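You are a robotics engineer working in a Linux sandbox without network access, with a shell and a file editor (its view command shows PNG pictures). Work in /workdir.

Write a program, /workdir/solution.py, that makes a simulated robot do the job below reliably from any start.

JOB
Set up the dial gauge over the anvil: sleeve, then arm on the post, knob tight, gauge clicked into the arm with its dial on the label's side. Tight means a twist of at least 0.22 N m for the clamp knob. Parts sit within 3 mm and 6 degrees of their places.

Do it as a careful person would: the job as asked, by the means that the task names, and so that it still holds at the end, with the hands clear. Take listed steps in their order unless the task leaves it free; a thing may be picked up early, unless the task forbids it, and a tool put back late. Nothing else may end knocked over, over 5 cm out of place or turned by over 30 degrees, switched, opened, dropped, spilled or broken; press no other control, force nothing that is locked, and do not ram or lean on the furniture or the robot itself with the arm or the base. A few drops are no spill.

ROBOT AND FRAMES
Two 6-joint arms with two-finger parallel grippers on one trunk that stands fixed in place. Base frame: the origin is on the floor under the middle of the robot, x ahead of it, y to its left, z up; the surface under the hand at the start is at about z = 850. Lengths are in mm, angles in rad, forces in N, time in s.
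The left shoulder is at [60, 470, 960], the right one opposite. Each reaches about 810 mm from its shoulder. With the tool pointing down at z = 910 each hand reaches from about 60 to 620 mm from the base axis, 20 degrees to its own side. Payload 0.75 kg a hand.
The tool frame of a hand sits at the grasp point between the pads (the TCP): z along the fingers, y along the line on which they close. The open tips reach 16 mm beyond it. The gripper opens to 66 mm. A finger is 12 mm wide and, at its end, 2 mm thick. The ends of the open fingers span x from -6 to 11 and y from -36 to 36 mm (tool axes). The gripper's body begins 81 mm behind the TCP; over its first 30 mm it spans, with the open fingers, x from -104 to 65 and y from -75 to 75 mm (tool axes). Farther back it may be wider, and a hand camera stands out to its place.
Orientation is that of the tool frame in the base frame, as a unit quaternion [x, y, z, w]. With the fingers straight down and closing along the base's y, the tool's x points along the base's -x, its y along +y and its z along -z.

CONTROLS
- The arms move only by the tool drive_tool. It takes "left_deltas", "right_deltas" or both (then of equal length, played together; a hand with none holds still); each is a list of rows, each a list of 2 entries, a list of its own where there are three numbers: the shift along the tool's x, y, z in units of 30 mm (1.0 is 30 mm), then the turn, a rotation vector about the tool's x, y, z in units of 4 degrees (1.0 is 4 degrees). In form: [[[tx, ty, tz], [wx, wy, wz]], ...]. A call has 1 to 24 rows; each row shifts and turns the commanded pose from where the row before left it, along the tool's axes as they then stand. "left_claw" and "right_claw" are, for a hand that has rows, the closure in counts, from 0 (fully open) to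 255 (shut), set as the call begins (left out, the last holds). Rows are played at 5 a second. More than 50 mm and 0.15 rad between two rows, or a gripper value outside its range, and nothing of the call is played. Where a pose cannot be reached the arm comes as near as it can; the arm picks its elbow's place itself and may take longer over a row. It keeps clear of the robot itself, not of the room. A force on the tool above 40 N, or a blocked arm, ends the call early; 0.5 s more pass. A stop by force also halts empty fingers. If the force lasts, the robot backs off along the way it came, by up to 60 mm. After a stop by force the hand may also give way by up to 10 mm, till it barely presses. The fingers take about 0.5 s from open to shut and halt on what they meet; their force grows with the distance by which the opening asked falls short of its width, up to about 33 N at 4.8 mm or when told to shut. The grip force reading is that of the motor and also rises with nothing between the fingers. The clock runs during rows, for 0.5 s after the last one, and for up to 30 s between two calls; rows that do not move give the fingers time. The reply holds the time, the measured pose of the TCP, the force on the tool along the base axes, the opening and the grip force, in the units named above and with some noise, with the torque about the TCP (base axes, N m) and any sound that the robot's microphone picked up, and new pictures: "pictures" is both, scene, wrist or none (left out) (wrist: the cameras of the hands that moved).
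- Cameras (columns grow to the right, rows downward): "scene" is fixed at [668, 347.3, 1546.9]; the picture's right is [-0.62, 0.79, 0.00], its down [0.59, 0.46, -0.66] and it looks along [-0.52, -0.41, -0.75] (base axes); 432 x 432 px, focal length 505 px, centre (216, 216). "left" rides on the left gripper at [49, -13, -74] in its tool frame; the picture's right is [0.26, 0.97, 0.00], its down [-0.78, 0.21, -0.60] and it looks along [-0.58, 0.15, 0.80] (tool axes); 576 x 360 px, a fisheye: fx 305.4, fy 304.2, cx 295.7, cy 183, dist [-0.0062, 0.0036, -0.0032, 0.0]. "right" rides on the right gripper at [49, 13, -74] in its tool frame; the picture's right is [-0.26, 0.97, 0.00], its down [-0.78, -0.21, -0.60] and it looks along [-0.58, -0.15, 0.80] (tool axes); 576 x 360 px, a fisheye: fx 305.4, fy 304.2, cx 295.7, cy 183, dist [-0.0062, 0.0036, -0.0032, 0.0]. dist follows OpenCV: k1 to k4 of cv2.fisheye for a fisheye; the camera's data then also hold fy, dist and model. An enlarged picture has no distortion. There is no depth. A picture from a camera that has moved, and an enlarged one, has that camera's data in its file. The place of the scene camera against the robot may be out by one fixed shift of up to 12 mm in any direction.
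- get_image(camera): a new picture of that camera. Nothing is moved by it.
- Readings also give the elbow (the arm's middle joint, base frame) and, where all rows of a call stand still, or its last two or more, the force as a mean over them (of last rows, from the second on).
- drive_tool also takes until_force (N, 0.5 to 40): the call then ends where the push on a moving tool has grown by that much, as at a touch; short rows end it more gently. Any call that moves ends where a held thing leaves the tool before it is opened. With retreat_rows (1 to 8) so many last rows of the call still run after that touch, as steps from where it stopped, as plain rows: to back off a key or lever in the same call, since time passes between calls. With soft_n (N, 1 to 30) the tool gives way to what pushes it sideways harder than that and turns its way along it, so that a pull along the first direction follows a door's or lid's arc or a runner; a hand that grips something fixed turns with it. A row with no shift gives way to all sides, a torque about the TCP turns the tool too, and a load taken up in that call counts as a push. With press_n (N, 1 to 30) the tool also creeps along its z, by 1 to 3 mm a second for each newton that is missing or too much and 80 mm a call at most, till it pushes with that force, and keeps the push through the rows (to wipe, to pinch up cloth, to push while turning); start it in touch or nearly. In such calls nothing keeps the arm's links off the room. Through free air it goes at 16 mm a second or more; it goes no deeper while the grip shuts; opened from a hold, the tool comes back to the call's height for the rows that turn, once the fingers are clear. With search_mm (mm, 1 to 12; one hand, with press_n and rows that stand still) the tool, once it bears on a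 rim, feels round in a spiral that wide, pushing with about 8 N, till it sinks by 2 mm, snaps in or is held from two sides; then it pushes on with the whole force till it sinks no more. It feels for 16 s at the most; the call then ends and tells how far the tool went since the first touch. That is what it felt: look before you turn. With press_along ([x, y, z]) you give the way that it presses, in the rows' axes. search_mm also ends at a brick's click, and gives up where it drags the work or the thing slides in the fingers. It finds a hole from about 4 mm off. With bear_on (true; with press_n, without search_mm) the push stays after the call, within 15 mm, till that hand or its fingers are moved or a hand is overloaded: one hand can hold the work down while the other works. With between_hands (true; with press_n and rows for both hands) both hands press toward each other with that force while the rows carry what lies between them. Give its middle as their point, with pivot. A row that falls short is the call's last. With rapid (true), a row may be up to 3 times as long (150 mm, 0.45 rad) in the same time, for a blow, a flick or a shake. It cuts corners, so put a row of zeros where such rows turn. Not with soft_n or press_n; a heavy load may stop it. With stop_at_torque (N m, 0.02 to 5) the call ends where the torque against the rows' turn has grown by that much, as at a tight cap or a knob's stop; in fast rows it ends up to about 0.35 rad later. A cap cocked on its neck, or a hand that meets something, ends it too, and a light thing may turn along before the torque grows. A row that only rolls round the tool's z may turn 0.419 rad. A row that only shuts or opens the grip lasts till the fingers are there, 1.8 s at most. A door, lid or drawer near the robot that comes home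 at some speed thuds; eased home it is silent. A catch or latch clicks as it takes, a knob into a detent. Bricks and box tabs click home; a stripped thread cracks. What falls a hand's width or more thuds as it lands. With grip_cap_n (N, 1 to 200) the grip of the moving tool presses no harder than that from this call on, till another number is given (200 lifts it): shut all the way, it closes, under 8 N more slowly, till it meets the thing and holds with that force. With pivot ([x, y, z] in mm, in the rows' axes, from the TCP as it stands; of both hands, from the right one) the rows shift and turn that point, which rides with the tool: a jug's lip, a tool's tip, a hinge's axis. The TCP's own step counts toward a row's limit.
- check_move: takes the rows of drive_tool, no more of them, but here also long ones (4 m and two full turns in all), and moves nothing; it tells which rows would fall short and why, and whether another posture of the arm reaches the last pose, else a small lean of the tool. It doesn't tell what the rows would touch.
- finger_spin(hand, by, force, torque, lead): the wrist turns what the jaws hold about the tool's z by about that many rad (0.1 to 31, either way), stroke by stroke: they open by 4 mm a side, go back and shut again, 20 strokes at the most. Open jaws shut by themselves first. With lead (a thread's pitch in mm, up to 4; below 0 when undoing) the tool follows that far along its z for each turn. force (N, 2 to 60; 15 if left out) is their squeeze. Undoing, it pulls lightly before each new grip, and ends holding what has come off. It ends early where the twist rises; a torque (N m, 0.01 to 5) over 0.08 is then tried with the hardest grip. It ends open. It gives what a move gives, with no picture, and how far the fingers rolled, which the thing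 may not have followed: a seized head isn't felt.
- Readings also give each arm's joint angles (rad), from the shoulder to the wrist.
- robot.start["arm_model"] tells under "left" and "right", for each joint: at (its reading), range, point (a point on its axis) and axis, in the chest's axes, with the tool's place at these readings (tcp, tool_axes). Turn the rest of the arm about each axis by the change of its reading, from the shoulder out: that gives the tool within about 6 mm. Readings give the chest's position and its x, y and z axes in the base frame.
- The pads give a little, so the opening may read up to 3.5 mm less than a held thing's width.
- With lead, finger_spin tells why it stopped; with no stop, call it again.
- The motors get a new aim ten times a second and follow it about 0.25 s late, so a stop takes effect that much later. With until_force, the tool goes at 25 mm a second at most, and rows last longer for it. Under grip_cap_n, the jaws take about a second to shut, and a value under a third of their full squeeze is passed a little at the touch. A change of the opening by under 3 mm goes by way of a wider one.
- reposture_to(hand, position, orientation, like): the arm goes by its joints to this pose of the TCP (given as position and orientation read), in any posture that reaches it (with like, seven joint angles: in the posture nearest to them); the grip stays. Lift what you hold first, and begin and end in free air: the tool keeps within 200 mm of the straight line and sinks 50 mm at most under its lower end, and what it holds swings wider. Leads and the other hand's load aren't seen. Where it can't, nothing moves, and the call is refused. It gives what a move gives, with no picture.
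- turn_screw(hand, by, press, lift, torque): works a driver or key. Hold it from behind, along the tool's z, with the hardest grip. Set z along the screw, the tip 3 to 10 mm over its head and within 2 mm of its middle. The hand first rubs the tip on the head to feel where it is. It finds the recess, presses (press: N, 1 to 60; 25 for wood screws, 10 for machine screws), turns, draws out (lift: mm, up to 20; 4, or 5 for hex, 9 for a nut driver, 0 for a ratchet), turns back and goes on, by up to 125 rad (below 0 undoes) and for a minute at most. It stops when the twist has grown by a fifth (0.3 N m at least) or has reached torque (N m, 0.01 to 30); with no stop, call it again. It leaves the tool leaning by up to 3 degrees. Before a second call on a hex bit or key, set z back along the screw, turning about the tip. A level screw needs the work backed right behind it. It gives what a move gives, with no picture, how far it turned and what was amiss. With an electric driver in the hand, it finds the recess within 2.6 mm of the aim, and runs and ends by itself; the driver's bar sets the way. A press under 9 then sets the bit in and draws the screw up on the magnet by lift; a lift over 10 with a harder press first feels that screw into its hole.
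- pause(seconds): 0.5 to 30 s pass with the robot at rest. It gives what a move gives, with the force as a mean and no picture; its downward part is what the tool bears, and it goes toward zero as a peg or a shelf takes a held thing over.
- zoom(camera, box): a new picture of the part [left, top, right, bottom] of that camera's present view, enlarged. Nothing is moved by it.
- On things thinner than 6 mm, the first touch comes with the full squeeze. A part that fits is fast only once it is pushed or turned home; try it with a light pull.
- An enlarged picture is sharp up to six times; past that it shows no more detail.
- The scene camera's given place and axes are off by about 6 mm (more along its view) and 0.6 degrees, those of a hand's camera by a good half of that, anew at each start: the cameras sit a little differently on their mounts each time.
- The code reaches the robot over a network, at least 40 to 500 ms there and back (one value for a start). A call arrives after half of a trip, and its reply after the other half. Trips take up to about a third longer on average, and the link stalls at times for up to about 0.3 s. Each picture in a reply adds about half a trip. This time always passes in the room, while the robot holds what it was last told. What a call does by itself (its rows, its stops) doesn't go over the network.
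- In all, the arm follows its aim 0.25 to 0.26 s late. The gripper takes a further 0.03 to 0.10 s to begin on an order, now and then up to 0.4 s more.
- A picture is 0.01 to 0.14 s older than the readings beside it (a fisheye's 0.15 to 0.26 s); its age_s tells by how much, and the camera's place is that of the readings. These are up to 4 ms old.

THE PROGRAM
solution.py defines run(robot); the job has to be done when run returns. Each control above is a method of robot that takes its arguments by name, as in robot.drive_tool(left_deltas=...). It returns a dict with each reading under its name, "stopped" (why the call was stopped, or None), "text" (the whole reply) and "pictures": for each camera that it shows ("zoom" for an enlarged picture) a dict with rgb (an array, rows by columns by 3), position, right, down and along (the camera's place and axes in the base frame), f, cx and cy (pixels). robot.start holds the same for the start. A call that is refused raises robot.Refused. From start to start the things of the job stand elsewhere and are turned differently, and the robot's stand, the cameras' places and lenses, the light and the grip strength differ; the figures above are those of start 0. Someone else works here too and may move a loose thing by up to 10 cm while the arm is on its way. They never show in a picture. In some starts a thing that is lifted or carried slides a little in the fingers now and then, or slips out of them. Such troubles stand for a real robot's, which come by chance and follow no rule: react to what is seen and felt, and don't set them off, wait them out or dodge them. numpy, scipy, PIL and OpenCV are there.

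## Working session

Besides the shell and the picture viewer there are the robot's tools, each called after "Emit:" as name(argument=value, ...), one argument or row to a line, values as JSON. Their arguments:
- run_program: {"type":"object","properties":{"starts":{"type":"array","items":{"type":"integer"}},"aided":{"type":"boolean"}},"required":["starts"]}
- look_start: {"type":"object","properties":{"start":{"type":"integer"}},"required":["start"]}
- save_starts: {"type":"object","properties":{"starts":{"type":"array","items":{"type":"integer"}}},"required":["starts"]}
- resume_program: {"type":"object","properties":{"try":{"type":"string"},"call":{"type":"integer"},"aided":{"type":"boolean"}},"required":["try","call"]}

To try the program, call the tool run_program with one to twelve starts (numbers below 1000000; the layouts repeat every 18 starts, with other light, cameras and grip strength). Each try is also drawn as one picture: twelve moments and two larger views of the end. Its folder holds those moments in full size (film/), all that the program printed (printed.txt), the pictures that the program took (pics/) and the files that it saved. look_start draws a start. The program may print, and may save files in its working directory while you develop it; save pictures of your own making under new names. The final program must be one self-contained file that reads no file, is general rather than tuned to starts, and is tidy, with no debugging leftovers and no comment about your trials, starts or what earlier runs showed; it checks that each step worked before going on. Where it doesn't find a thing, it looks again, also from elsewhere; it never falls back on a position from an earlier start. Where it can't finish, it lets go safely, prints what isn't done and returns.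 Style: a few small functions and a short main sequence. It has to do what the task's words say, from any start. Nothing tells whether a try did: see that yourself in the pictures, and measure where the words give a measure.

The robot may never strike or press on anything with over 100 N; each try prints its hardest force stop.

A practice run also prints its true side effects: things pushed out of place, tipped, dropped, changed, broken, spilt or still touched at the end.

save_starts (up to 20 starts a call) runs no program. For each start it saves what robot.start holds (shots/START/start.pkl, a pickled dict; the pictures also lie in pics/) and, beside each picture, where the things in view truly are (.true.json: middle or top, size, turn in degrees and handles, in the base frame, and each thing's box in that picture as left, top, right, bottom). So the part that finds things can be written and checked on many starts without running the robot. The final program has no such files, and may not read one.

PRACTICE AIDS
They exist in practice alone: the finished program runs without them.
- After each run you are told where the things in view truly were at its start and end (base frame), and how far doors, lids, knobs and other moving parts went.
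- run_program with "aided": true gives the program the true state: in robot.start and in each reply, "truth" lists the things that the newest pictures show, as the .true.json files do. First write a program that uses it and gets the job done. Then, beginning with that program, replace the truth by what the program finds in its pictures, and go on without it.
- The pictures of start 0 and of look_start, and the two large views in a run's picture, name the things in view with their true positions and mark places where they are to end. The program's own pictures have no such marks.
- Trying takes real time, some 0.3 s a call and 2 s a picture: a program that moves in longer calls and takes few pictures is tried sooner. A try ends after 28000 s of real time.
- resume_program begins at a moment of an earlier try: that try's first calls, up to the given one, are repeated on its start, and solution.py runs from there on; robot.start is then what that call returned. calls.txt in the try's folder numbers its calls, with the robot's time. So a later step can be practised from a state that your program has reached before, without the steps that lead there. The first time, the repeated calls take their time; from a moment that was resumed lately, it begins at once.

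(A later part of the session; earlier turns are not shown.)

```bash
cd /workdir && ls src dev && wc -l src/* && cat build.sh
```

```text
dev:
__pycache__
ba.py
calls.py
cmd.py
det1.py
det10.py
det11.py
det2.py
det3.py
det4.py
det5.py
det6.py
det7.py
det8.py
det9.py
devrun.py
draw.py
dry.py
ed.py
err1.py
fing.py
fr1.py
fr2.py
hand1.py
kin.py
knobstat.py
main.py
meas0.py
meas1.py
models0.py
mount.py
ovs.py
plan1.py
plan2.py
plan3.py
replay.py
rig0.py
sheet.py
slips.py
snap.py
sol_full.py
sol_lookouts.py
stud.py
t1.py
tr.py
v.sh
v1.py
views.py
vis.py

src:
a_head.py
b_kin.py
c_vis.py
d_things.py
e_hand.py
f_look.py
f_m_find.py
g_plan.py
h_steps.py
i_knob.py
j_run.py
   24 src/a_head.py
   84 src/b_kin.py
  277 src/c_vis.py
  136 src/d_things.py
  190 src/e_hand.py
  131 src/f_look.py
  193 src/f_m_find.py
  149 src/g_plan.py
  181 src/h_steps.py
  113 src/i_knob.py
   80 src/j_run.py
 1558 total
cd /workdir; cat $(ls src/*.py | LC_ALL=C sort) > dev/main.py
```

```bash
cd /workdir && cat src/a_head.py src/b_kin.py src/c_vis.py
```

```text
"""Set up the dial gauge over the anvil: sleeve, arm, clamp knob, gauge.

The things are found by fitting models of them to the edges in the hand cameras' pictures. Lengths are in mm,
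angles in rad, and poses are 4 x 4 frames.
"""
from collections import namedtuple
from copy import copy
from functools import lru_cache
from itertools import islice, product

import cv2
import numpy as np
from scipy.spatial import ConvexHull, cKDTree
from scipy.spatial.transform import Rotation


class Trouble(Exception):
    """A step did not work."""


class Impasse(Trouble):
    """A step did not work, and another try would go the same way."""


# ---------------------------------------------------------------- frames

X, Y, Z = np.eye(3)


def unit(v):
    return v / np.maximum(np.linalg.norm(v, axis=-1, keepdims=True), 1e-12)


def frame(rot=np.eye(3), at=(0, 0, 0)):
    t = np.eye(4)
    t[:3, :3], t[:3, 3] = rot, at
    return t


def shift(x=0.0, y=0.0, z=0.0):
    return frame(at=(x, y, z))


def turn(axis, angle):
    c, s = np.cos(angle), np.sin(angle)
    x, y, z = axis
    return frame(c * np.eye(3) + s * np.array([[0, -z, y], [z, 0, -x], [-y, x, 0]])
                 + (1 - c) * np.outer(axis, axis))


def inv(t):
    return frame(t[:3, :3].T, -t[:3, :3].T @ t[:3, 3])


def apply(t, points):
    return np.asarray(points, float) @ t[:3, :3].T + t[:3, 3]


def motion(step):
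    """The frame of a shift and a rotation vector (six numbers)."""
    return frame(Rotation.from_rotvec(step[3:]).as_matrix(), step[:3])


def step_of(t):
    return np.r_[t[:3, 3], Rotation.from_matrix(t[:3, :3]).as_rotvec()]


def rigid(t):
    """A frame, freed of the rounding errors that chains of products build up."""
    return motion(step_of(t))


def wrap(angle):
    return (angle + np.pi) % (2 * np.pi) - np.pi


def yaw_of(t):
    return np.arctan2(t[1, 0], t[0, 0])


# ---------------------------------------------------------------- arm kinematics

SHOULDER = {"left": np.array([60.0, 470, 960]), "right": np.array([60.0, -470, 960])}
ELBOW_OFFSET, UPPER_ARM, FOREARM, WRIST = 59.55, 300.0, 300.0, 199.75
JOINT_LOW = np.array([-3.0, -1.7, 0.40, -2.9, -1.75, -2.95])
JOINT_HIGH = np.array([3.0, 1.18, 2.9, 2.9, 2.13, 2.95])


def forward(side, q):
    return (frame(at=SHOULDER[side]) @ turn(Z, q[0]) @ turn(Y, q[1]) @ shift(ELBOW_OFFSET, 0, UPPER_ARM)
            @ turn(Y, q[2]) @ shift(z=FOREARM) @ turn(Z, q[3]) @ turn(Y, q[4]) @ turn(Z, q[5]) @ shift(z=WRIST))


def inverse(side, pose):
    """Joint angles for a tool pose (elbow up, wrist bent down); a pose out of reach gets a straight elbow."""
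    w = pose[:3, 3] - WRIST * pose[:3, 2] - SHOULDER[side]
    upper, lean = np.hypot(ELBOW_OFFSET, UPPER_ARM), np.arctan2(ELBOW_OFFSET, UPPER_ARM)
    bend = np.arccos(np.clip((w @ w - upper ** 2 - FOREARM ** 2) / (2 * upper * FOREARM), -1, 1))
    waist = np.arctan2(w[1], w[0])
    lift = (np.arctan2(np.hypot(w[0], w[1]), w[2]) - lean
            - np.arctan2(FOREARM * np.sin(bend), upper + FOREARM * np.cos(bend)))
    r = (turn(Z, waist) @ turn(Y, lift + lean + bend))[:3, :3].T @ pose[:3, :3]
    return np.array([waist, lift, bend + lean, np.arctan2(r[1, 2], r[0, 2]),
                     np.arccos(np.clip(r[2, 2], -1, 1)), np.arctan2(r[2, 1], -r[2, 0])])


def joint_margin(q):
    return min((q - JOINT_LOW).min(), (JOINT_HIGH - q).min(), q[4] - 0.25)

# ---------------------------------------------------------------- shapes

# Each finish: brightness and yellowness against the bench top (log ratios), and how far its brightness can be trusted.
FINISH = {"bench": (0.0, 0.0, 0.35), "dark": (-1.3, 0.0, 0.3), "hole": (-1.8, 0.0, 0.5), "steel": (-0.2, 0.0, 0.55),
          "white": (0.1, 0.0, 0.2), "yellow": (-0.6, 1.2, 0.5), "blue": (-0.7, -0.7, 0.4), "wood": (-0.4, 0.6, 0.4)}


def edge_points(edges, place):
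    """Points along edges (two ends, two face normals, whether the faces blend), with what their edge has."""
    p, q, f, g, smooth = (np.array(v) for v in zip(*edges))
    counts = np.maximum(1, (np.linalg.norm(q - p, axis=1) / 1.5 + 0.37).astype(int))
    k = np.repeat(np.arange(len(p)), counts)
    share = np.concatenate([(np.arange(n) + 0.5) / n for n in counts])
    rot = place[:3, :3].T
    return apply(place, p[k] + share[:, None] * (q - p)[k]), unit(q - p)[k] @ rot, np.stack([f, g], 1)[k] @ rot, smooth[k]


class Solid:
    """A prism along the z of its place, perhaps with a chamfered hole: points on its edges, and what it hides."""

    def __init__(self, outline, low, high, finish, place=np.eye(4), hole=None, chamfer=0.0, glossy=False):
        self.low, self.high, self.finish, self.local = low, high, FINISH[finish], inv(place)
        loops = [np.asarray(outline, float)] + ([] if hole is None else [np.asarray(hole, float)[::-1]])
        self.corners = np.vstack(loops)
        self.sides = np.vstack([np.roll(loop, -1, 0) - loop for loop in loops])
        edges = []
        for loop, sunk in zip(loops, (0, chamfer)):
            a = np.c_[loop, np.zeros(len(loop))]
            b = np.roll(a, -1, 0)
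            normals = unit(np.cross(b - a, Z))
            mouth = a.mean(0) + (a - a.mean(0)) * (1 + sunk / abs((a[0] - a.mean(0)) @ normals[0])) + high * Z
            for i, n in enumerate(normals):
                edges.append((a[i] + (high - sunk) * Z, b[i] + (high - sunk) * Z, n, Z, False))
                if sunk:
                    edges.append((mouth[i - 1], mouth[i], Z, Z, False))
                if high - low > 1:
                    edges.append((a[i] + low * Z, b[i] + low * Z, n, -Z, False))
                    edges.append((a[i] + low * Z, a[i] + (high - sunk) * Z, n, normals[i - 1], n @ normals[i - 1] > 0.5))
        self.points, self.tangents, self.faces, self.smooth = edge_points(edges, place)
        self.glossy = np.full(len(self.points), glossy)

    def moved(self, pose, edged=True):
        """The solid at another place. Without edges it only hides what is behind it."""
        solid = copy(self)
        solid.local, solid.points = self.local @ inv(pose), apply(pose, self.points)
        solid.tangents, solid.faces = self.tangents @ pose[:3, :3].T, edged * self.faces @ pose[:3, :3].T
        return solid

    def entry(self, eye, rays):
        """Where along each ray it enters the solid (inf for a miss)."""
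        eye, rays = apply(self.local, eye), rays @ self.local[:3, :3].T + 1e-9
        to, across = self.corners - eye[:2], self.sides[:, ::-1] * (1, -1)
        rate = rays[:, :2] @ across.T
        wall = (to * across).sum(1) / rate
        share = (np.outer(rays[:, 1], to[:, 0]) - np.outer(rays[:, 0], to[:, 1])) / rate
        crossed, height = (share >= 0) & (share < 1), eye[2] + wall * rays[:, 2:]
        cap = (np.where(rays[:, 2] < 0, self.high, self.low) - eye[2]) / rays[:, 2]
        on_cap = ((crossed & (wall > cap[:, None])).sum(1) % 2 == 1) & (cap > 0)
        on_wall = crossed & (wall > 0) & (height > self.low) & (height < self.high)
        return np.minimum(np.where(on_cap, cap, np.inf), np.where(on_wall, wall, np.inf).min(1))


class Lump:
    """The convex hull of some points, to be used like a Solid."""

    def __init__(self, corners, finish):
        hull, self.finish = ConvexHull(corners), FINISH[finish]
        self.corners, self.planes = hull.points, hull.equations
        edges = [(*hull.points[np.intersect1d(hull.simplices[i], hull.simplices[j])], self.planes[i, :3], self.planes[j, :3], True)
                 for i, near in enumerate(hull.neighbors) for j in near if i < j and self.planes[i, :3] @ self.planes[j, :3] < 0.999]
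        self.points, self.tangents, self.faces, self.smooth = edge_points(edges, np.eye(4))
        self.glossy = np.full(len(self.points), False)

    def entry(self, eye, rays):
        rate = rays @ self.planes[:, :3].T + 1e-12
        t = -(self.planes[:, :3] @ eye + self.planes[:, 3]) / rate
        first = np.where(rate < 0, t, -np.inf).max(1)
        return np.where((first > 0) & (first < np.where(rate > 0, t, np.inf).min(1)), first, np.inf)

    def distance(self, points):
        return (points @ self.planes[:, :3].T + self.planes[:, 3]).max(1).min(initial=np.inf)


def circle(radius, x=0.0, y=0.0, lobes=0, depth=0.0):
    n = 70 if radius > 10 else 36
    a = np.arange(n) * 2 * np.pi / n
    r = radius - depth * (1 - np.cos(lobes * a)) / 2
    return np.c_[x + r * np.cos(a), y + r * np.sin(a)]


def rectangle(x0, x1, y0, y1):
    return [(x0, y0), (x1, y0), (x1, y1), (x0, y1)]


class Shape:
    def __init__(self, *solids):
        self.solids = solids
        for name in ("points", "tangents", "faces", "smooth", "glossy"):
            setattr(self, name, np.concatenate([getattr(s, name) for s in solids]))


# ---------------------------------------------------------------- pictures

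class View:
    """An enlarged picture with its camera."""

    def __init__(self, picture):
        self.rgb = picture["rgb"]
        axes = np.column_stack([picture["right"], picture["down"], picture["along"]])
        self.pose = frame(Rotation.from_matrix(axes).as_matrix(), picture["position"])
        self.f, self.centre = picture["f"], np.array([picture["cx"], picture["cy"]]) - 0.5
        r, g, b = self.rgb.astype(np.float32).transpose(2, 0, 1) + 12
        light = (r + g + b) / 3
        self.tone = np.dstack([light, (r + g) / 2 - b]) / cv2.GaussianBlur(light, (0, 0), 25)[..., None]
        self.blurred = {}

    def project(self, points):
        return self.centre + self.f * points[..., :2] / np.maximum(points[..., 2:], 1e-3)

    def rays(self, pixels):
        return np.concatenate([(pixels - self.centre) / self.f, np.ones(pixels.shape[:-1] + (1,))], -1)

    def holds(self, pixels, rim=3):
        return ((pixels > rim) & (pixels < np.array(self.rgb.shape[1::-1]) - 1 - rim)).all(-1)

    def sample(self, pixels, blur):
        if blur not in self.blurred:
            self.blurred[blur] = cv2.GaussianBlur(self.tone, (0, 0), blur)
        p = pixels.astype(np.float32)
        return cv2.remap(self.blurred[blur], p[..., 0], p[..., 1], cv2.INTER_LINEAR, borderMode=cv2.BORDER_REPLICATE)


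def first_hits(things, rays):
    """For rays from the camera: the depth, the finish and the number of the first of the things that each meets."""
    depth, finish = np.full(len(rays), np.inf), np.tile(FINISH["bench"], (len(rays), 1))
    which = np.full(len(rays), -1)
    for k, (shape, pose) in enumerate(things):
        eye, turned = inv(pose)[:3, 3], rays @ pose[:3, :3]
        for solid in shape.solids:
            t = solid.entry(eye, turned)
            nearer = t < depth
            depth[nearer], finish[nearer], which[nearer] = t[nearer], solid.finish, k
    return depth, finish, which


class Edges:
    """The edge points of a shape that a view shows, and the step in tone to be expected at each."""

    def __init__(self, view, shape, pose, others=(), most=500):
        # A glossy face that is seen at a flat angle mirrors the bench and shows no edge of its own.
        facing = np.einsum("nij,nj->ni", shape.faces, unit(inv(pose)[:3, 3] - shape.points)) > 0.4 * shape.glossy[:, None]
        points = apply(pose, shape.points)
        keep = np.flatnonzero(np.where(shape.smooth, facing[:, 0] != facing[:, 1], facing.any(1))
                              & (points[:, 2] > 15) & view.holds(view.project(points)))
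        keep = keep[np.linspace(0, len(keep) - 1, min(most, len(keep))).astype(int)]
        self.view, self.points, self.tangents = view, shape.points[keep], shape.tangents[keep]
        points, pixels, normals = self.placed(pose)
        rays = view.rays(np.vstack([pixels + 1.5 * normals, pixels - 1.5 * normals]))
        depth, finish, _ = (v.reshape(2, len(keep), *v.shape[1:]) for v in first_hits([(shape, pose), *others], rays))
        before = (points[:, 2] - 1.0 - depth) * view.f / points[:, 2]
        seen = (before.max(0) < 12) & (before.min(0) < 1.5)
        if others:
            rays = view.rays(np.vstack([pixels + k * normals for k in (-8, 8)]))
            seen &= first_hits(others, rays)[0].reshape(2, -1).min(0) > points[:, 2]
        step = finish[0, :, :2] - finish[1, :, :2]
        step[np.abs(step[:, 0]) < finish[:, :, 2].sum(0), 0] = 0
        step[:, 0] *= np.where(step[:, 1] == 0, 1, 0.3)
        self.points, self.tangents, self.step = self.points[seen], self.tangents[seen], unit(step[seen])
        self.signed = self.step.any(1)

    def placed(self, pose):
        points = apply(pose, self.points)
        pixels = self.view.project(points)
        along = unit(self.view.project(points + 0.1 * self.tangents @ pose[:3, :3].T) - pixels)
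        return points, pixels, np.c_[along[:, 1], -along[:, 0]]

    def strength(self, pixels, normals, reach):
        """How well the picture shows each expected step, at places up to reach pixels to either side."""
        stride = max(0.5, reach / 10)
        offsets = np.arange(-round(reach / stride) - 2, round(reach / stride) + 3) * stride
        tone = self.view.sample(pixels[:, None] + offsets[:, None] * normals[:, None], max(0.9, 0.8 * stride))
        slope = (tone[:, 2:] - tone[:, :-2]) * max(1.0, 0.9 / stride)
        signed = np.maximum((slope * self.step[:, None]).sum(2), 0)
        return offsets[1:-1], np.where(self.signed[:, None], signed, np.abs(slope[..., 0]))

    def match(self, pose, reach):
        """For each point: how far off the picture's edge lies, its weight, and how a change of pose moves the point."""
        points, pixels, normals = self.placed(pose)
        offsets, strength = self.strength(pixels, normals, reach)
        before, peak, after = strength[:, :-2], strength[:, 1:-1], strength[:, 2:]
        merit = np.where((peak >= before) & (peak > after), np.sqrt(peak), 0) * np.exp(-0.7 * (offsets[1:-1] / reach) ** 2)
        at = np.arange(len(points)), merit.argmax(1)
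        bend = np.minimum(before[at] - 2 * peak[at] + after[at], -1e-9)
        off = offsets[1:-1][at[1]] + np.clip((before[at] - after[at]) / bend / 2, -0.5, 0.5) * (offsets[1] - offsets[0])
        weight = np.clip(peak[at] / 0.12 - 0.15, 0, 1) * (merit[at] > 0) * np.where(self.signed, 1, 0.5)
        pull = np.c_[normals, -(normals * points[:, :2]).sum(1) / points[:, 2]] * self.view.f / points[:, 2:]
        pull = pull @ pose[:3, :3]
        return off, weight, np.c_[pull, np.cross(self.points, pull)]

    def agreement(self, pose, reach):
        """The share of the points that have an edge of the picture close by."""
        if len(self.points) < 15:
            return 0.0
        off, weight, _ = self.match(pose, reach)
        return (weight * np.exp(-(2 * off / reach) ** 2)).sum() / np.where(self.signed, 1, 0.5).sum()


def doubt(pose, across, up, tilt, yaw, pivot=None):
    """The prior for a pose that may be out by so many mm and degrees, along and about the room's axes at a pivot."""
    axes = np.kron(np.eye(2), pose[:3, :3])
    if pivot is not None:
        axes[:3, 3:] = np.cross(pose[:3, :3].T, pivot - pose[:3, 3]).T
    return axes.T @ np.diag(1 / np.r_[across, across, up, np.radians([tilt, tilt, yaw])] ** 2) @ axes


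def fit(view, shape, guess, prior, others=(), reaches=(12, 8, 5, 3, 2)):
    """The pose of a shape in the camera's frame, drawn to the picture's edges, and the share of them that fits."""
    pose = guess = rigid(guess)
    for reach in reaches:
        edges = Edges(view, shape, pose, others)
        if len(edges.points) < 15:
            return pose, 0.0
        for _ in range(3):
            off, weight, jacobian = edges.match(pose, reach)
            change, away = np.zeros(6), step_of(inv(guess) @ pose)
            for width in (1.0, 0.5, 0.3):
                w = weight / (1 + ((off - jacobian @ change) / (width * reach)) ** 2) ** 2 / (1 + reach ** 2 / 4)
                change = np.linalg.solve(jacobian.T @ (w[:, None] * jacobian) + prior, jacobian.T @ (w * off) - prior @ away)
            pose = pose @ motion(change)
    return pose, edges.agreement(pose, 3)


class Slopes:
    """The steps in tone of some images, for finding an outline by trying it at many shifts."""

    PAD = 70

    def __init__(self, *tones):
        slopes = [np.nan_to_num(np.dstack(np.gradient(cv2.GaussianBlur(t, (0, 0), 1.0), axis=(1, 0)))) for t in tones]
        self.slopes = [np.pad(s / (np.linalg.norm(s, axis=2, keepdims=True) + 0.04), [(self.PAD,) * 2] * 2 + [(0, 0)]) for s in slopes]
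        self.known = {}

    def response(self, angle, step):
        """How much each pixel, in the best of the images, looks like a step in the direction of an angle."""
        if (angle, step) not in self.known:
            mixes = np.kron(turn(Z, -angle)[:2, :2], step if any(step) else (1, 0))
            across, along = np.array([cv2.transform(slope, mixes) for slope in self.slopes]).transpose(3, 0, 1, 2)
            fitting = np.maximum(across, 0) ** 2 if any(step) else 0.5 * across ** 2
            self.known[angle, step] = (fitting - 0.6 * along ** 2).max(0)
        return self.known[angle, step]

    def vote(self, pixels, normals, steps, span):
        """The mean response of some edge points at shifts of up to span (columns, rows)."""
        angles = np.round(np.arctan2(normals[:, 1], normals[:, 0]) * 8 / np.pi) * np.pi / 8
        total = sum(self.response(angle, tuple(np.round(step * 2) / 2))[v:v + 2 * span[1] + 1, u:u + 2 * span[0] + 1]
                    for (u, v), angle, step in zip(np.rint(pixels).astype(int) + self.PAD - span, angles, steps))
        return total / np.where(steps.any(1), 1, 0.5).sum()


def locate(view, shape, guess, prior, others, angle):
    """As fit, for a guess that may be off by the given angle as the camera sees it."""
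    edges = Edges(view, shape, guess, others, most=160)
    if len(edges.points) < 15:
        return guess, 0.0
    points, pixels, normals = edges.placed(guess)
    shrink = float(np.clip(np.ptp(pixels, axis=0).max() / 70, 2, 6))
    tone = cv2.resize(view.tone, None, fx=1 / shrink, fy=1 / shrink, interpolation=cv2.INTER_AREA)
    span, middle = min(int(angle * view.f / shrink) + 1, Slopes.PAD - 2), points.mean(0)
    fits = [fit(view, shape, guess, prior, others, (5, 3, 2))]
    votes = Slopes(tone).vote((pixels + 0.5) / shrink - 0.5, normals, edges.step, (span, span))
    for _ in range(2):
        v, u = np.unravel_index(votes.argmax(), votes.shape)
        moved = view.rays(view.project(middle) + (np.array([u, v]) - span) * shrink) * middle[2]
        fits.append(fit(view, shape, shift(*(moved - middle)) @ guess, prior, others, (18, 12, 8, 5, 3, 2)))
        votes[max(v - 3, 0):v + 4, max(u - 3, 0):u + 4] = 0
    return max(fits, key=lambda f: f[1])
```

```bash
cd /workdir && cat src/d_things.py src/e_hand.py
```

```text
# ---------------------------------------------------------------- the things of the job

BENCH = 850.0
POST, ANVIL = 38.0, -34.0
FACING = turn(Y, -np.pi / 2)

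# Stand: origin under its middle, label toward -x. Arm: origin under its square hole, bar along x.
# Gauge: origin in the middle of its body, stem down, dial toward -x.
STAND = Shape(Solid(rectangle(-42, 42, -62, 62), 0, 38.2, "dark", glossy=True),
              Solid(circle(16, 0, ANVIL), 43.9, 44.8, "steel"),
              Solid(rectangle(-8.5, 8.5, POST - 8.5, POST + 8.5), 38.2, 90.8, "steel"),
              Solid(circle(4, 0, POST), 90.8, 103.3, "steel"),
              Solid(circle(3, 0, POST), 104.9, 105, "steel"),
              Solid(rectangle(12.5, 29, -45.3, 45.3), 42, 42.2, "white", FACING, glossy=True))
REST = Shape(Solid(rectangle(-32, 32, -32, 32), 0, 52, "wood"), Solid(circle(4.65), 52, 52.1, "hole"))
SLEEVE = Shape(Solid(circle(17), 0, 35, "yellow", hole=circle(12.35), chamfer=1.2))
ARM = Shape(Solid(rectangle(-15.8, 30.3, -16, 16), 0, 17.6, "blue", hole=rectangle(-9.3, 9.3, -9.3, 9.3), chamfer=1.4),
            Solid(rectangle(30.3, 83, -10.9, 10.9), 0, 17.6, "blue", hole=circle(4.2, POST - ANVIL)),
            Solid(circle(8.5, POST - ANVIL), 17.6, 17.7, "yellow", hole=circle(5.6, POST - ANVIL)))
KNOB = Shape(Solid(circle(17, lobes=7, depth=2.3), 14.1, 25.6, "dark"), Solid(circle(11), 0, 14.1, "dark"))
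CASE = Shape(Solid(circle(27.1), -8.6, 7, "steel", FACING), Solid(circle(28), 7, 11, "dark", FACING),
             Solid(circle(25.3), 11, 11.2, "white", FACING))
SPINDLE = Shape(Solid(circle(7), -32.2, -26, "steel"), Solid(circle(4), -54.4, -32.2, "steel"),
                Solid(circle(1.55), -77.3, -54.4, "steel"), Solid(circle(2.6), 26, 33.9, "steel"),
                Solid(rectangle(0, 19, -0.4, 0.4), 11.2, 11.3, "dark", FACING))
GAUGE = Shape(*CASE.solids, *SPINDLE.solids)

# Where the parts sit on the stand, and the gauge in the arm and in its rest. The arm droops till it is clamped.
SLEEVE_SEAT = shift(0, POST, 40)
ARM_SEAT = shift(0, POST, 75) @ turn(Z, -np.pi / 2)
DROOP = shift(17) @ turn(Y, 0.05) @ shift(-17)
KNOB_SEAT, THREAD, TURNS = shift(0, POST, 93), 8.0, 6.0
IN_ARM = shift(POST - ANVIL, 0, 50) @ turn(Z, np.pi / 2)
IN_REST = shift(z=84.3)

OPEN = 66.0
LEANS = (0, 10, -10, 18, -18, 26, -26, 34, -34)

# A way to be held: the tool's pose, the width held, the opening to come with, its worth, and whether it serves to fit the part.
Grasp = namedtuple("Grasp", "tool width opening worth fits")
# A way to lie on the bench: the pose, the heights of the outline seen from above, and the turn after which it repeats.
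# For a part that has fallen over, also the tipped poses in which to let go of it, so that it settles toward its feet.
Lie = namedtuple("Lie", "pose heights period tipped", defaults=[()])


class Thing:
    """A thing of the job: its shape, its ways to lie and to be held, the turns that leave it alike, and where it is.

    A part also has a seat on the stand, and a mouth: the height over that seat at which it begins to go in.
    """

    def __init__(self, name, shape, lies, grasps=(), seat=None, mouth=0.0, twins=(np.eye(4),)):
        self.name, self.lies, self.grasps, self.seat, self.mouth, self.twins = name, lies, grasps, seat, mouth, twins
        self.reshape(shape)
        self.pose = self.hint = None
        self.upset = False

    def reshape(self, shape):
        filled = np.vstack([s.points.mean(0) + k * (s.points - s.points.mean(0)) for s in shape.solids for k in (1, 0.5)])
        self.shape, self.cloud = shape, filled[np.unique(np.floor(filled / 4), axis=0, return_index=True)[1]]

    def lie(self, pose):
        return max(self.lies, key=lambda lie: lie.pose[2, :3] @ pose[2, :3])

    def put(self, pose):
        """Take this pose, set flat on the bench if it is nearly so. True if it is."""
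        lie = self.lie(pose)
        foot = pose @ inv(lie.pose)
        flat = foot[2, 2] > np.cos(0.09) and abs(foot[2, 3] - BENCH) < 9
        self.pose = shift(*foot[:2, 3], BENCH) @ turn(Z, yaw_of(foot)) @ lie.pose if flat else pose
        return flat

    def lose(self):
        """Forget where the thing is and how it lies."""
        if self.pose is not None:
            self.pose, self.hint, self.upset = None, self.pose[:2, 3], True


def leaning(place, lean, depth, flip=0, along=3.0):
    """A tool pose that comes down the z of a place and closes along its y, leaning by so many degrees."""
    return place @ turn(Y, np.radians(180 - lean)) @ turn(Z, np.radians(flip)) @ shift(-along, 0, depth)


def from_above(place, width, depth, flips=(0,), worth=0, fits=True):
    return [Grasp(leaning(place, lean, depth, flip), width, width + spare, worth - abs(lean) / 4 + spare - 16, fits)
            for lean in LEANS for flip in flips for spare in (16, 8)]


def from_aside(place, width, depth, leans):
    """Grasps for a part that has fallen over."""
    return [Grasp(leaning(place, -lean, depth, flip), width, width + spare, spare - 24, False)
            for lean in leans for flip in (0, 180) for spare in (16, 8)]


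def tilted(shape, *degrees, axis=-Y):
    """The poses of a shape on the bench, tilted by some angles."""
    turns = [turn(axis, np.radians(angle)) for angle in degrees]
    return [shift(z=-apply(tilt, shape.points)[:, 2].min()) @ tilt for tilt in turns]


def spins(count):
    return [turn(Z, k * 2 * np.pi / count) for k in range(count)]


def make_sleeve():
    lies = [Lie(np.eye(4), (35,), 10), Lie(*tilted(SLEEVE, 90), (17, 26), 180, tilted(SLEEVE, 12, 168))]
    grasps = from_above(shift(z=22), 34, -5) + from_aside(shift(z=17.5), 34, -6, (48, 54, 70, 90, 110, 126, 132))
    return Thing("sleeve", SLEEVE, lies, grasps, SLEEVE_SEAT, 51, spins(24))


def make_arm():
    lies = [Lie(np.eye(4), (18,), 360), Lie(*tilted(ARM, 180), (18,), 360, tilted(ARM, 65))]
    grasps = from_above(shift(-2, 0, 11), 32, -8, (0, 180)) + from_aside(shift(66, 0, 7), 22, -9, (144, 150, 165, 180, 200))
    for x in (42, 58):
        grasps += from_above(shift(x, 0, 11), 22, -9, (0, 180), -8, False)
    for side in (1, -1):
        lies.append(Lie(*tilted(ARM, 90, axis=side * X), (30,), 360, tilted(ARM, 42, axis=side * X)))
        grasps += from_above(shift(20, 8 * side, 8.8) @ turn(X, -side * np.pi / 2), 17.6, -8, (0, 180), -8, False)
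    return Thing("arm", ARM, lies, grasps, ARM_SEAT, 16)


def make_knob():
    lies = [Lie(np.eye(4), (24,), 50), Lie(*tilted(KNOB, 180), (8,), 50, tilted(KNOB, 100))]
    lies += [Lie(pose, (16, 24), 360, tilted(KNOB, 8)) for pose in tilted(KNOB, 70, 90)]
    grasps = (from_above(shift(z=20), 33, -6) + from_aside(shift(z=20), 33, -7, (44, 50, 70, 90, 110))
              + from_aside(shift(z=5), 22, -10, (142, 148, 165, 180)))
    return Thing("knob", KNOB, lies, grasps, KNOB_SEAT @ shift(z=THREAD), 5, spins(24))


def make_gauge():
    lies = [Lie(shift(z=10) @ inv(FACING), (21,), 10), Lie(shift(z=11) @ FACING, (20,), 10)]
    grasps = [Grasp(leaning(turn(X, np.radians(roll)) @ FACING, lean, depth, flip), 56, OPEN, depth / 3 - abs(roll) / 10, True)
              for roll in range(-48, 49, 12) for lean in range(-40, 221, 10) for depth in (-10.5, -2) for flip in (0, 180)]
    return Thing("gauge", GAUGE, lies, grasps, ARM_SEAT @ IN_ARM, 48)


# ---------------------------------------------------------------- the hands

PICTURE = [108, 0, 468, 360]


def finger_lumps(width, sections):
    """Both fingers between two cross-sections, each given as z, its span in x and its span outward from the pad."""
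    corners = np.array([(x, width / 2 + y, z) for z, xs, ys in sections for x in xs for y in ys])
    return [Lump(corners * (1, side, 1), "dark") for side in (1, -1)]


@lru_cache(None)
def gripper(width):
    """The finger tips, the finger roots, the body and the camera, in the tool's frame."""
    tips = finger_lumps(width, [(16, (-1.3, 9.07), (0, 0.01)), (-38, (-19.75, 18.85), (4.85, 27.2))])
    roots = finger_lumps(width, [(-32, (-18, 17), (5, 24)), (-50, (-24, 31), (6, 33)), (-81, (-24, 31), (2, 42))])
    boxes = [((-104, 65), (-75, 75), (-140, -81)), ((30, 72), (-36, 36), (-100, -66))]
    return tips + roots + [Lump(list(product(*box)), "dark") for box in boxes]


class Hand:
    """One arm. Its poses are true ones: the readings are corrected by what its camera has seen of the stand."""

    def __init__(self, robot, side):
        self.robot, self.side, self.sign = robot, side, 1 if side == "left" else -1
        self.take(robot.start)
        self.given_mount = self.mount = inv(self.read) @ View(robot.start["pictures"][side]).pose
        self.offset, self.twist, self.calibrated = np.zeros(3), np.eye(3), 0.0
        self.held = self.grip = self.grasp = self.white = None
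        self.clicked = False
        self.restart()

    def take(self, reply):
        self.read = frame(Rotation.from_quat(reply[self.side + "_orientation"]).as_matrix(), reply[self.side + "_position"])
        self.width, self.reply = reply[self.side + "_width"], reply

    def restart(self):
        """Go on from where the hand stands."""
        self.command, self.aim = self.read, inverse(self.side, self.read)
        self.anchor, self.sense, self.bias = self.aim, np.zeros(6), np.zeros(6)

    @property
    def pose(self):
        return frame(self.twist @ self.read[:3, :3], self.read[:3, 3] + self.offset)

    def learn(self, pose, read):
        """Take this as the true pose of the tool at a reading."""
        self.offset, self.twist = pose[:3, 3] - read[:3, 3], rigid(pose @ inv(read))[:3, :3]
        if self.held:
            self.held.pose = self.pose @ self.grip

    def joints(self, pose):
        return inverse(self.side, frame(self.twist.T @ pose[:3, :3], pose[:3, 3] - self.offset))

    def pose_at(self, joints):
        read = forward(self.side, joints)
        return frame(self.twist @ read[:3, :3], read[:3, 3] + self.offset)

    def row(self, joints):
        """The next row on the way to some joint angles. It leads each joint by the play that friction gives it."""
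        going = joints - self.anchor
        moves = (going * self.sense > 0) | (np.abs(going) > 0.002)
        self.sense, self.anchor = np.where(moves, np.sign(going), self.sense), np.where(moves, joints, self.anchor)
        play = np.radians([0.27, 0.58 + 0.5 * joints[1], 0.45, 0.15, 0.17, 0.25])
        step = step_of(inv(self.command) @ forward(self.side, joints + self.bias + play * self.sense))
        step /= max(1, np.linalg.norm(step[:3]) / 48, np.linalg.norm(step[3:]) / 0.145)
        self.command, self.aim = self.command @ motion(step), joints
        return [(step[:3] / 30).tolist(), (step[3:] / np.radians(4)).tolist()]

    def drive(self, rows, opening=None, **options):
        options[self.side + "_deltas"] = rows
        if opening is not None:
            options[self.side + "_claw"] = int(round(255 * (1 - min(opening, OPEN) / OPEN)))
        try:
            self.take(self.robot.drive_tool(**options))
        except self.robot.Refused as refusal:
            raise Trouble(f"a move of the {self.side} hand was refused: {refusal}") from None
        heard = self.reply.get("heard") or ""
        self.clicked = "snap" in heard or self.clicked and "pop" not in heard
        if self.reply["stopped"]:
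            self.restart()
        if self.held:
            self.held.pose = self.pose @ self.grip
            if self.width < self.grasp.width - 7:
                raise Trouble(f"the {self.held.name} slipped out of the {self.side} hand")
        return self.reply["stopped"]

    def follow(self, path, opening=None):
        for first in range(0, len(path), 24):
            stopped = self.drive([self.row(q) for q in path[first:first + 24]], opening)
            if stopped:
                raise Trouble(f"the {self.side} hand was stopped: {stopped}")

    def trim(self, gain=0.8):
        """Make up for what the joints are short of their aim."""
        self.bias = self.bias + gain * (self.aim - inverse(self.side, self.read))

    def line(self, goal, stride=12.0, opening=None):
        start = self.pose_at(self.aim)
        way = step_of(inv(start) @ goal)
        count = int(max(np.linalg.norm(way[:3]) / stride, np.linalg.norm(way[3:]) / 0.07)) + 1
        self.follow([self.joints(start @ motion(way * (k + 1) / count)) for k in range(count)], opening)

    def settle(self, goal, within=0.8, tries=5):
        """Come to a nearby pose with each joint's play taken up the way it will turn on going down."""
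        if np.linalg.norm(step_of(inv(self.pose_at(self.aim)) @ goal) * (1, 1, 1, 150, 150, 150)) > 6:
            self.line(goal)
        joints = self.joints(goal)
        back = np.radians([0.45, 0.6, 0.6, 0.5, 0.5, 0.5]) * np.where(self.joints(shift(z=-10) @ goal) > joints, 1, -1)
        for _ in range(tries):
            self.follow([joints - k * back for k in (1, 1, 0.6, 0.3, 0, 0)])
            if np.linalg.norm((self.pose - goal)[:3, 3] * (1, 1, 0.3)) < within:
                break
            self.trim(0.7)

    def glide(self, goal):
        """Go slowly up or down to a pose, and make up once for where the joints stick."""
        way = np.sign(goal[2, 3] - self.pose[2, 3])
        self.line(goal, 7 + way)
        if way * (goal - self.pose)[2, 3] > 1.5:
            self.trim()
            self.follow([self.aim] * 2)

    def lifted(self, joints, level):
        """The joint angles, with the shoulder turned back till the hand and its load are above a level."""
        points = np.vstack([lump.corners for lump in gripper(OPEN)] + ([apply(self.grip, self.held.cloud)] if self.held else []))
        for back in np.arange(0, 0.9, 0.005):
            raised = joints - (0, back, 0, 0, 0, 0)
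            if apply(self.pose_at(raised), points)[:, 2].min() > level:
                break
        return raised

    def travel(self, goal, level, opening=None):
        """Up to a level, across by the joints, and down to the goal."""
        start, end = self.aim, self.joints(goal)
        if joint_margin(end) < 0:
            raise Trouble(f"the {self.side} hand cannot reach its goal")
        over = [self.lifted(start + (end - start) * k, level) for k in np.linspace(0, 1, 12)]
        self.follow(self.paced([start] + over) + [over[-1]], opening)
        self.trim()
        self.follow(self.paced([over[-1], end]) + [end])
        self.trim()

    def paced(self, corners):
        """Joint angles along a path, a gentle row apart."""
        steps = np.array([step_of(inv(forward(self.side, a)) @ forward(self.side, b)) for a, b in zip(corners, corners[1:])])
        along = np.r_[0, np.cumsum(np.maximum(np.linalg.norm(steps[:, :3], axis=1) / 22, np.linalg.norm(steps[:, 3:], axis=1) / 0.11))]
        marks = np.linspace(0, along[-1], int(along[-1]) + 2)[1:]
        return list(np.array([np.interp(marks, along, q) for q in np.transpose(corners)]).T)

    def jaws(self, opening, rows=4):
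        self.follow([self.aim] * rows, opening)

    def press(self, force, way=10, **options):
        """Go straight down, at least so far if nothing is met, and bear with a force."""
        rows = [[[0, 0, 0], [0, 0, 0]]] * min(24, int(way / 3) + 5)
        self.drive(rows, press_n=force, press_along=(-self.pose[2, :3]).tolist(), **options)
        self.restart()

    def ease(self):
        """Take the push of a press off what the hand bears on: a stop by touch sets the command back to the hand's pose."""
        if not self.reply["stopped"]:
            self.drive([[(-self.pose[2, :3] / 30).tolist(), [0, 0, 0]]] * 6, until_force=0.8)
            self.restart()

    def torque(self):
        """The torque that the wrist reads against a clockwise turn about the upright."""
        return self.reply[self.side + "_wrist_torque"][2]

    def picture(self):
        view = View(self.robot.zoom(camera=self.side, box=PICTURE)["pictures"]["zoom"])
        self.read = view.pose @ inv(self.given_mount)
        view.pose = self.pose @ self.mount
        return view

    def fingers(self):
        """The fingers as the camera has them."""
        return Shape(*gripper(round(self.width))[:4]), inv(self.mount)

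    def calibrate(self, view):
        """Find how the camera sits on its mount from a view of the open fingers."""
        lumps, given = gripper(OPEN), inv(self.given_mount)
        for guess in (shift(z=z) @ given for z in (0, -5, 5, -10, 10)):
            prior, roots = doubt(self.pose, 3, 3, 0.3, 0.3), [(Shape(*lumps[2:4]), guess)]
            found, score = locate(view, Shape(*lumps[:2]), guess, prior, roots, 0.1)
            if score > self.calibrated:
                self.mount, self.calibrated = inv(found), score
        view.pose = self.pose @ self.mount
```

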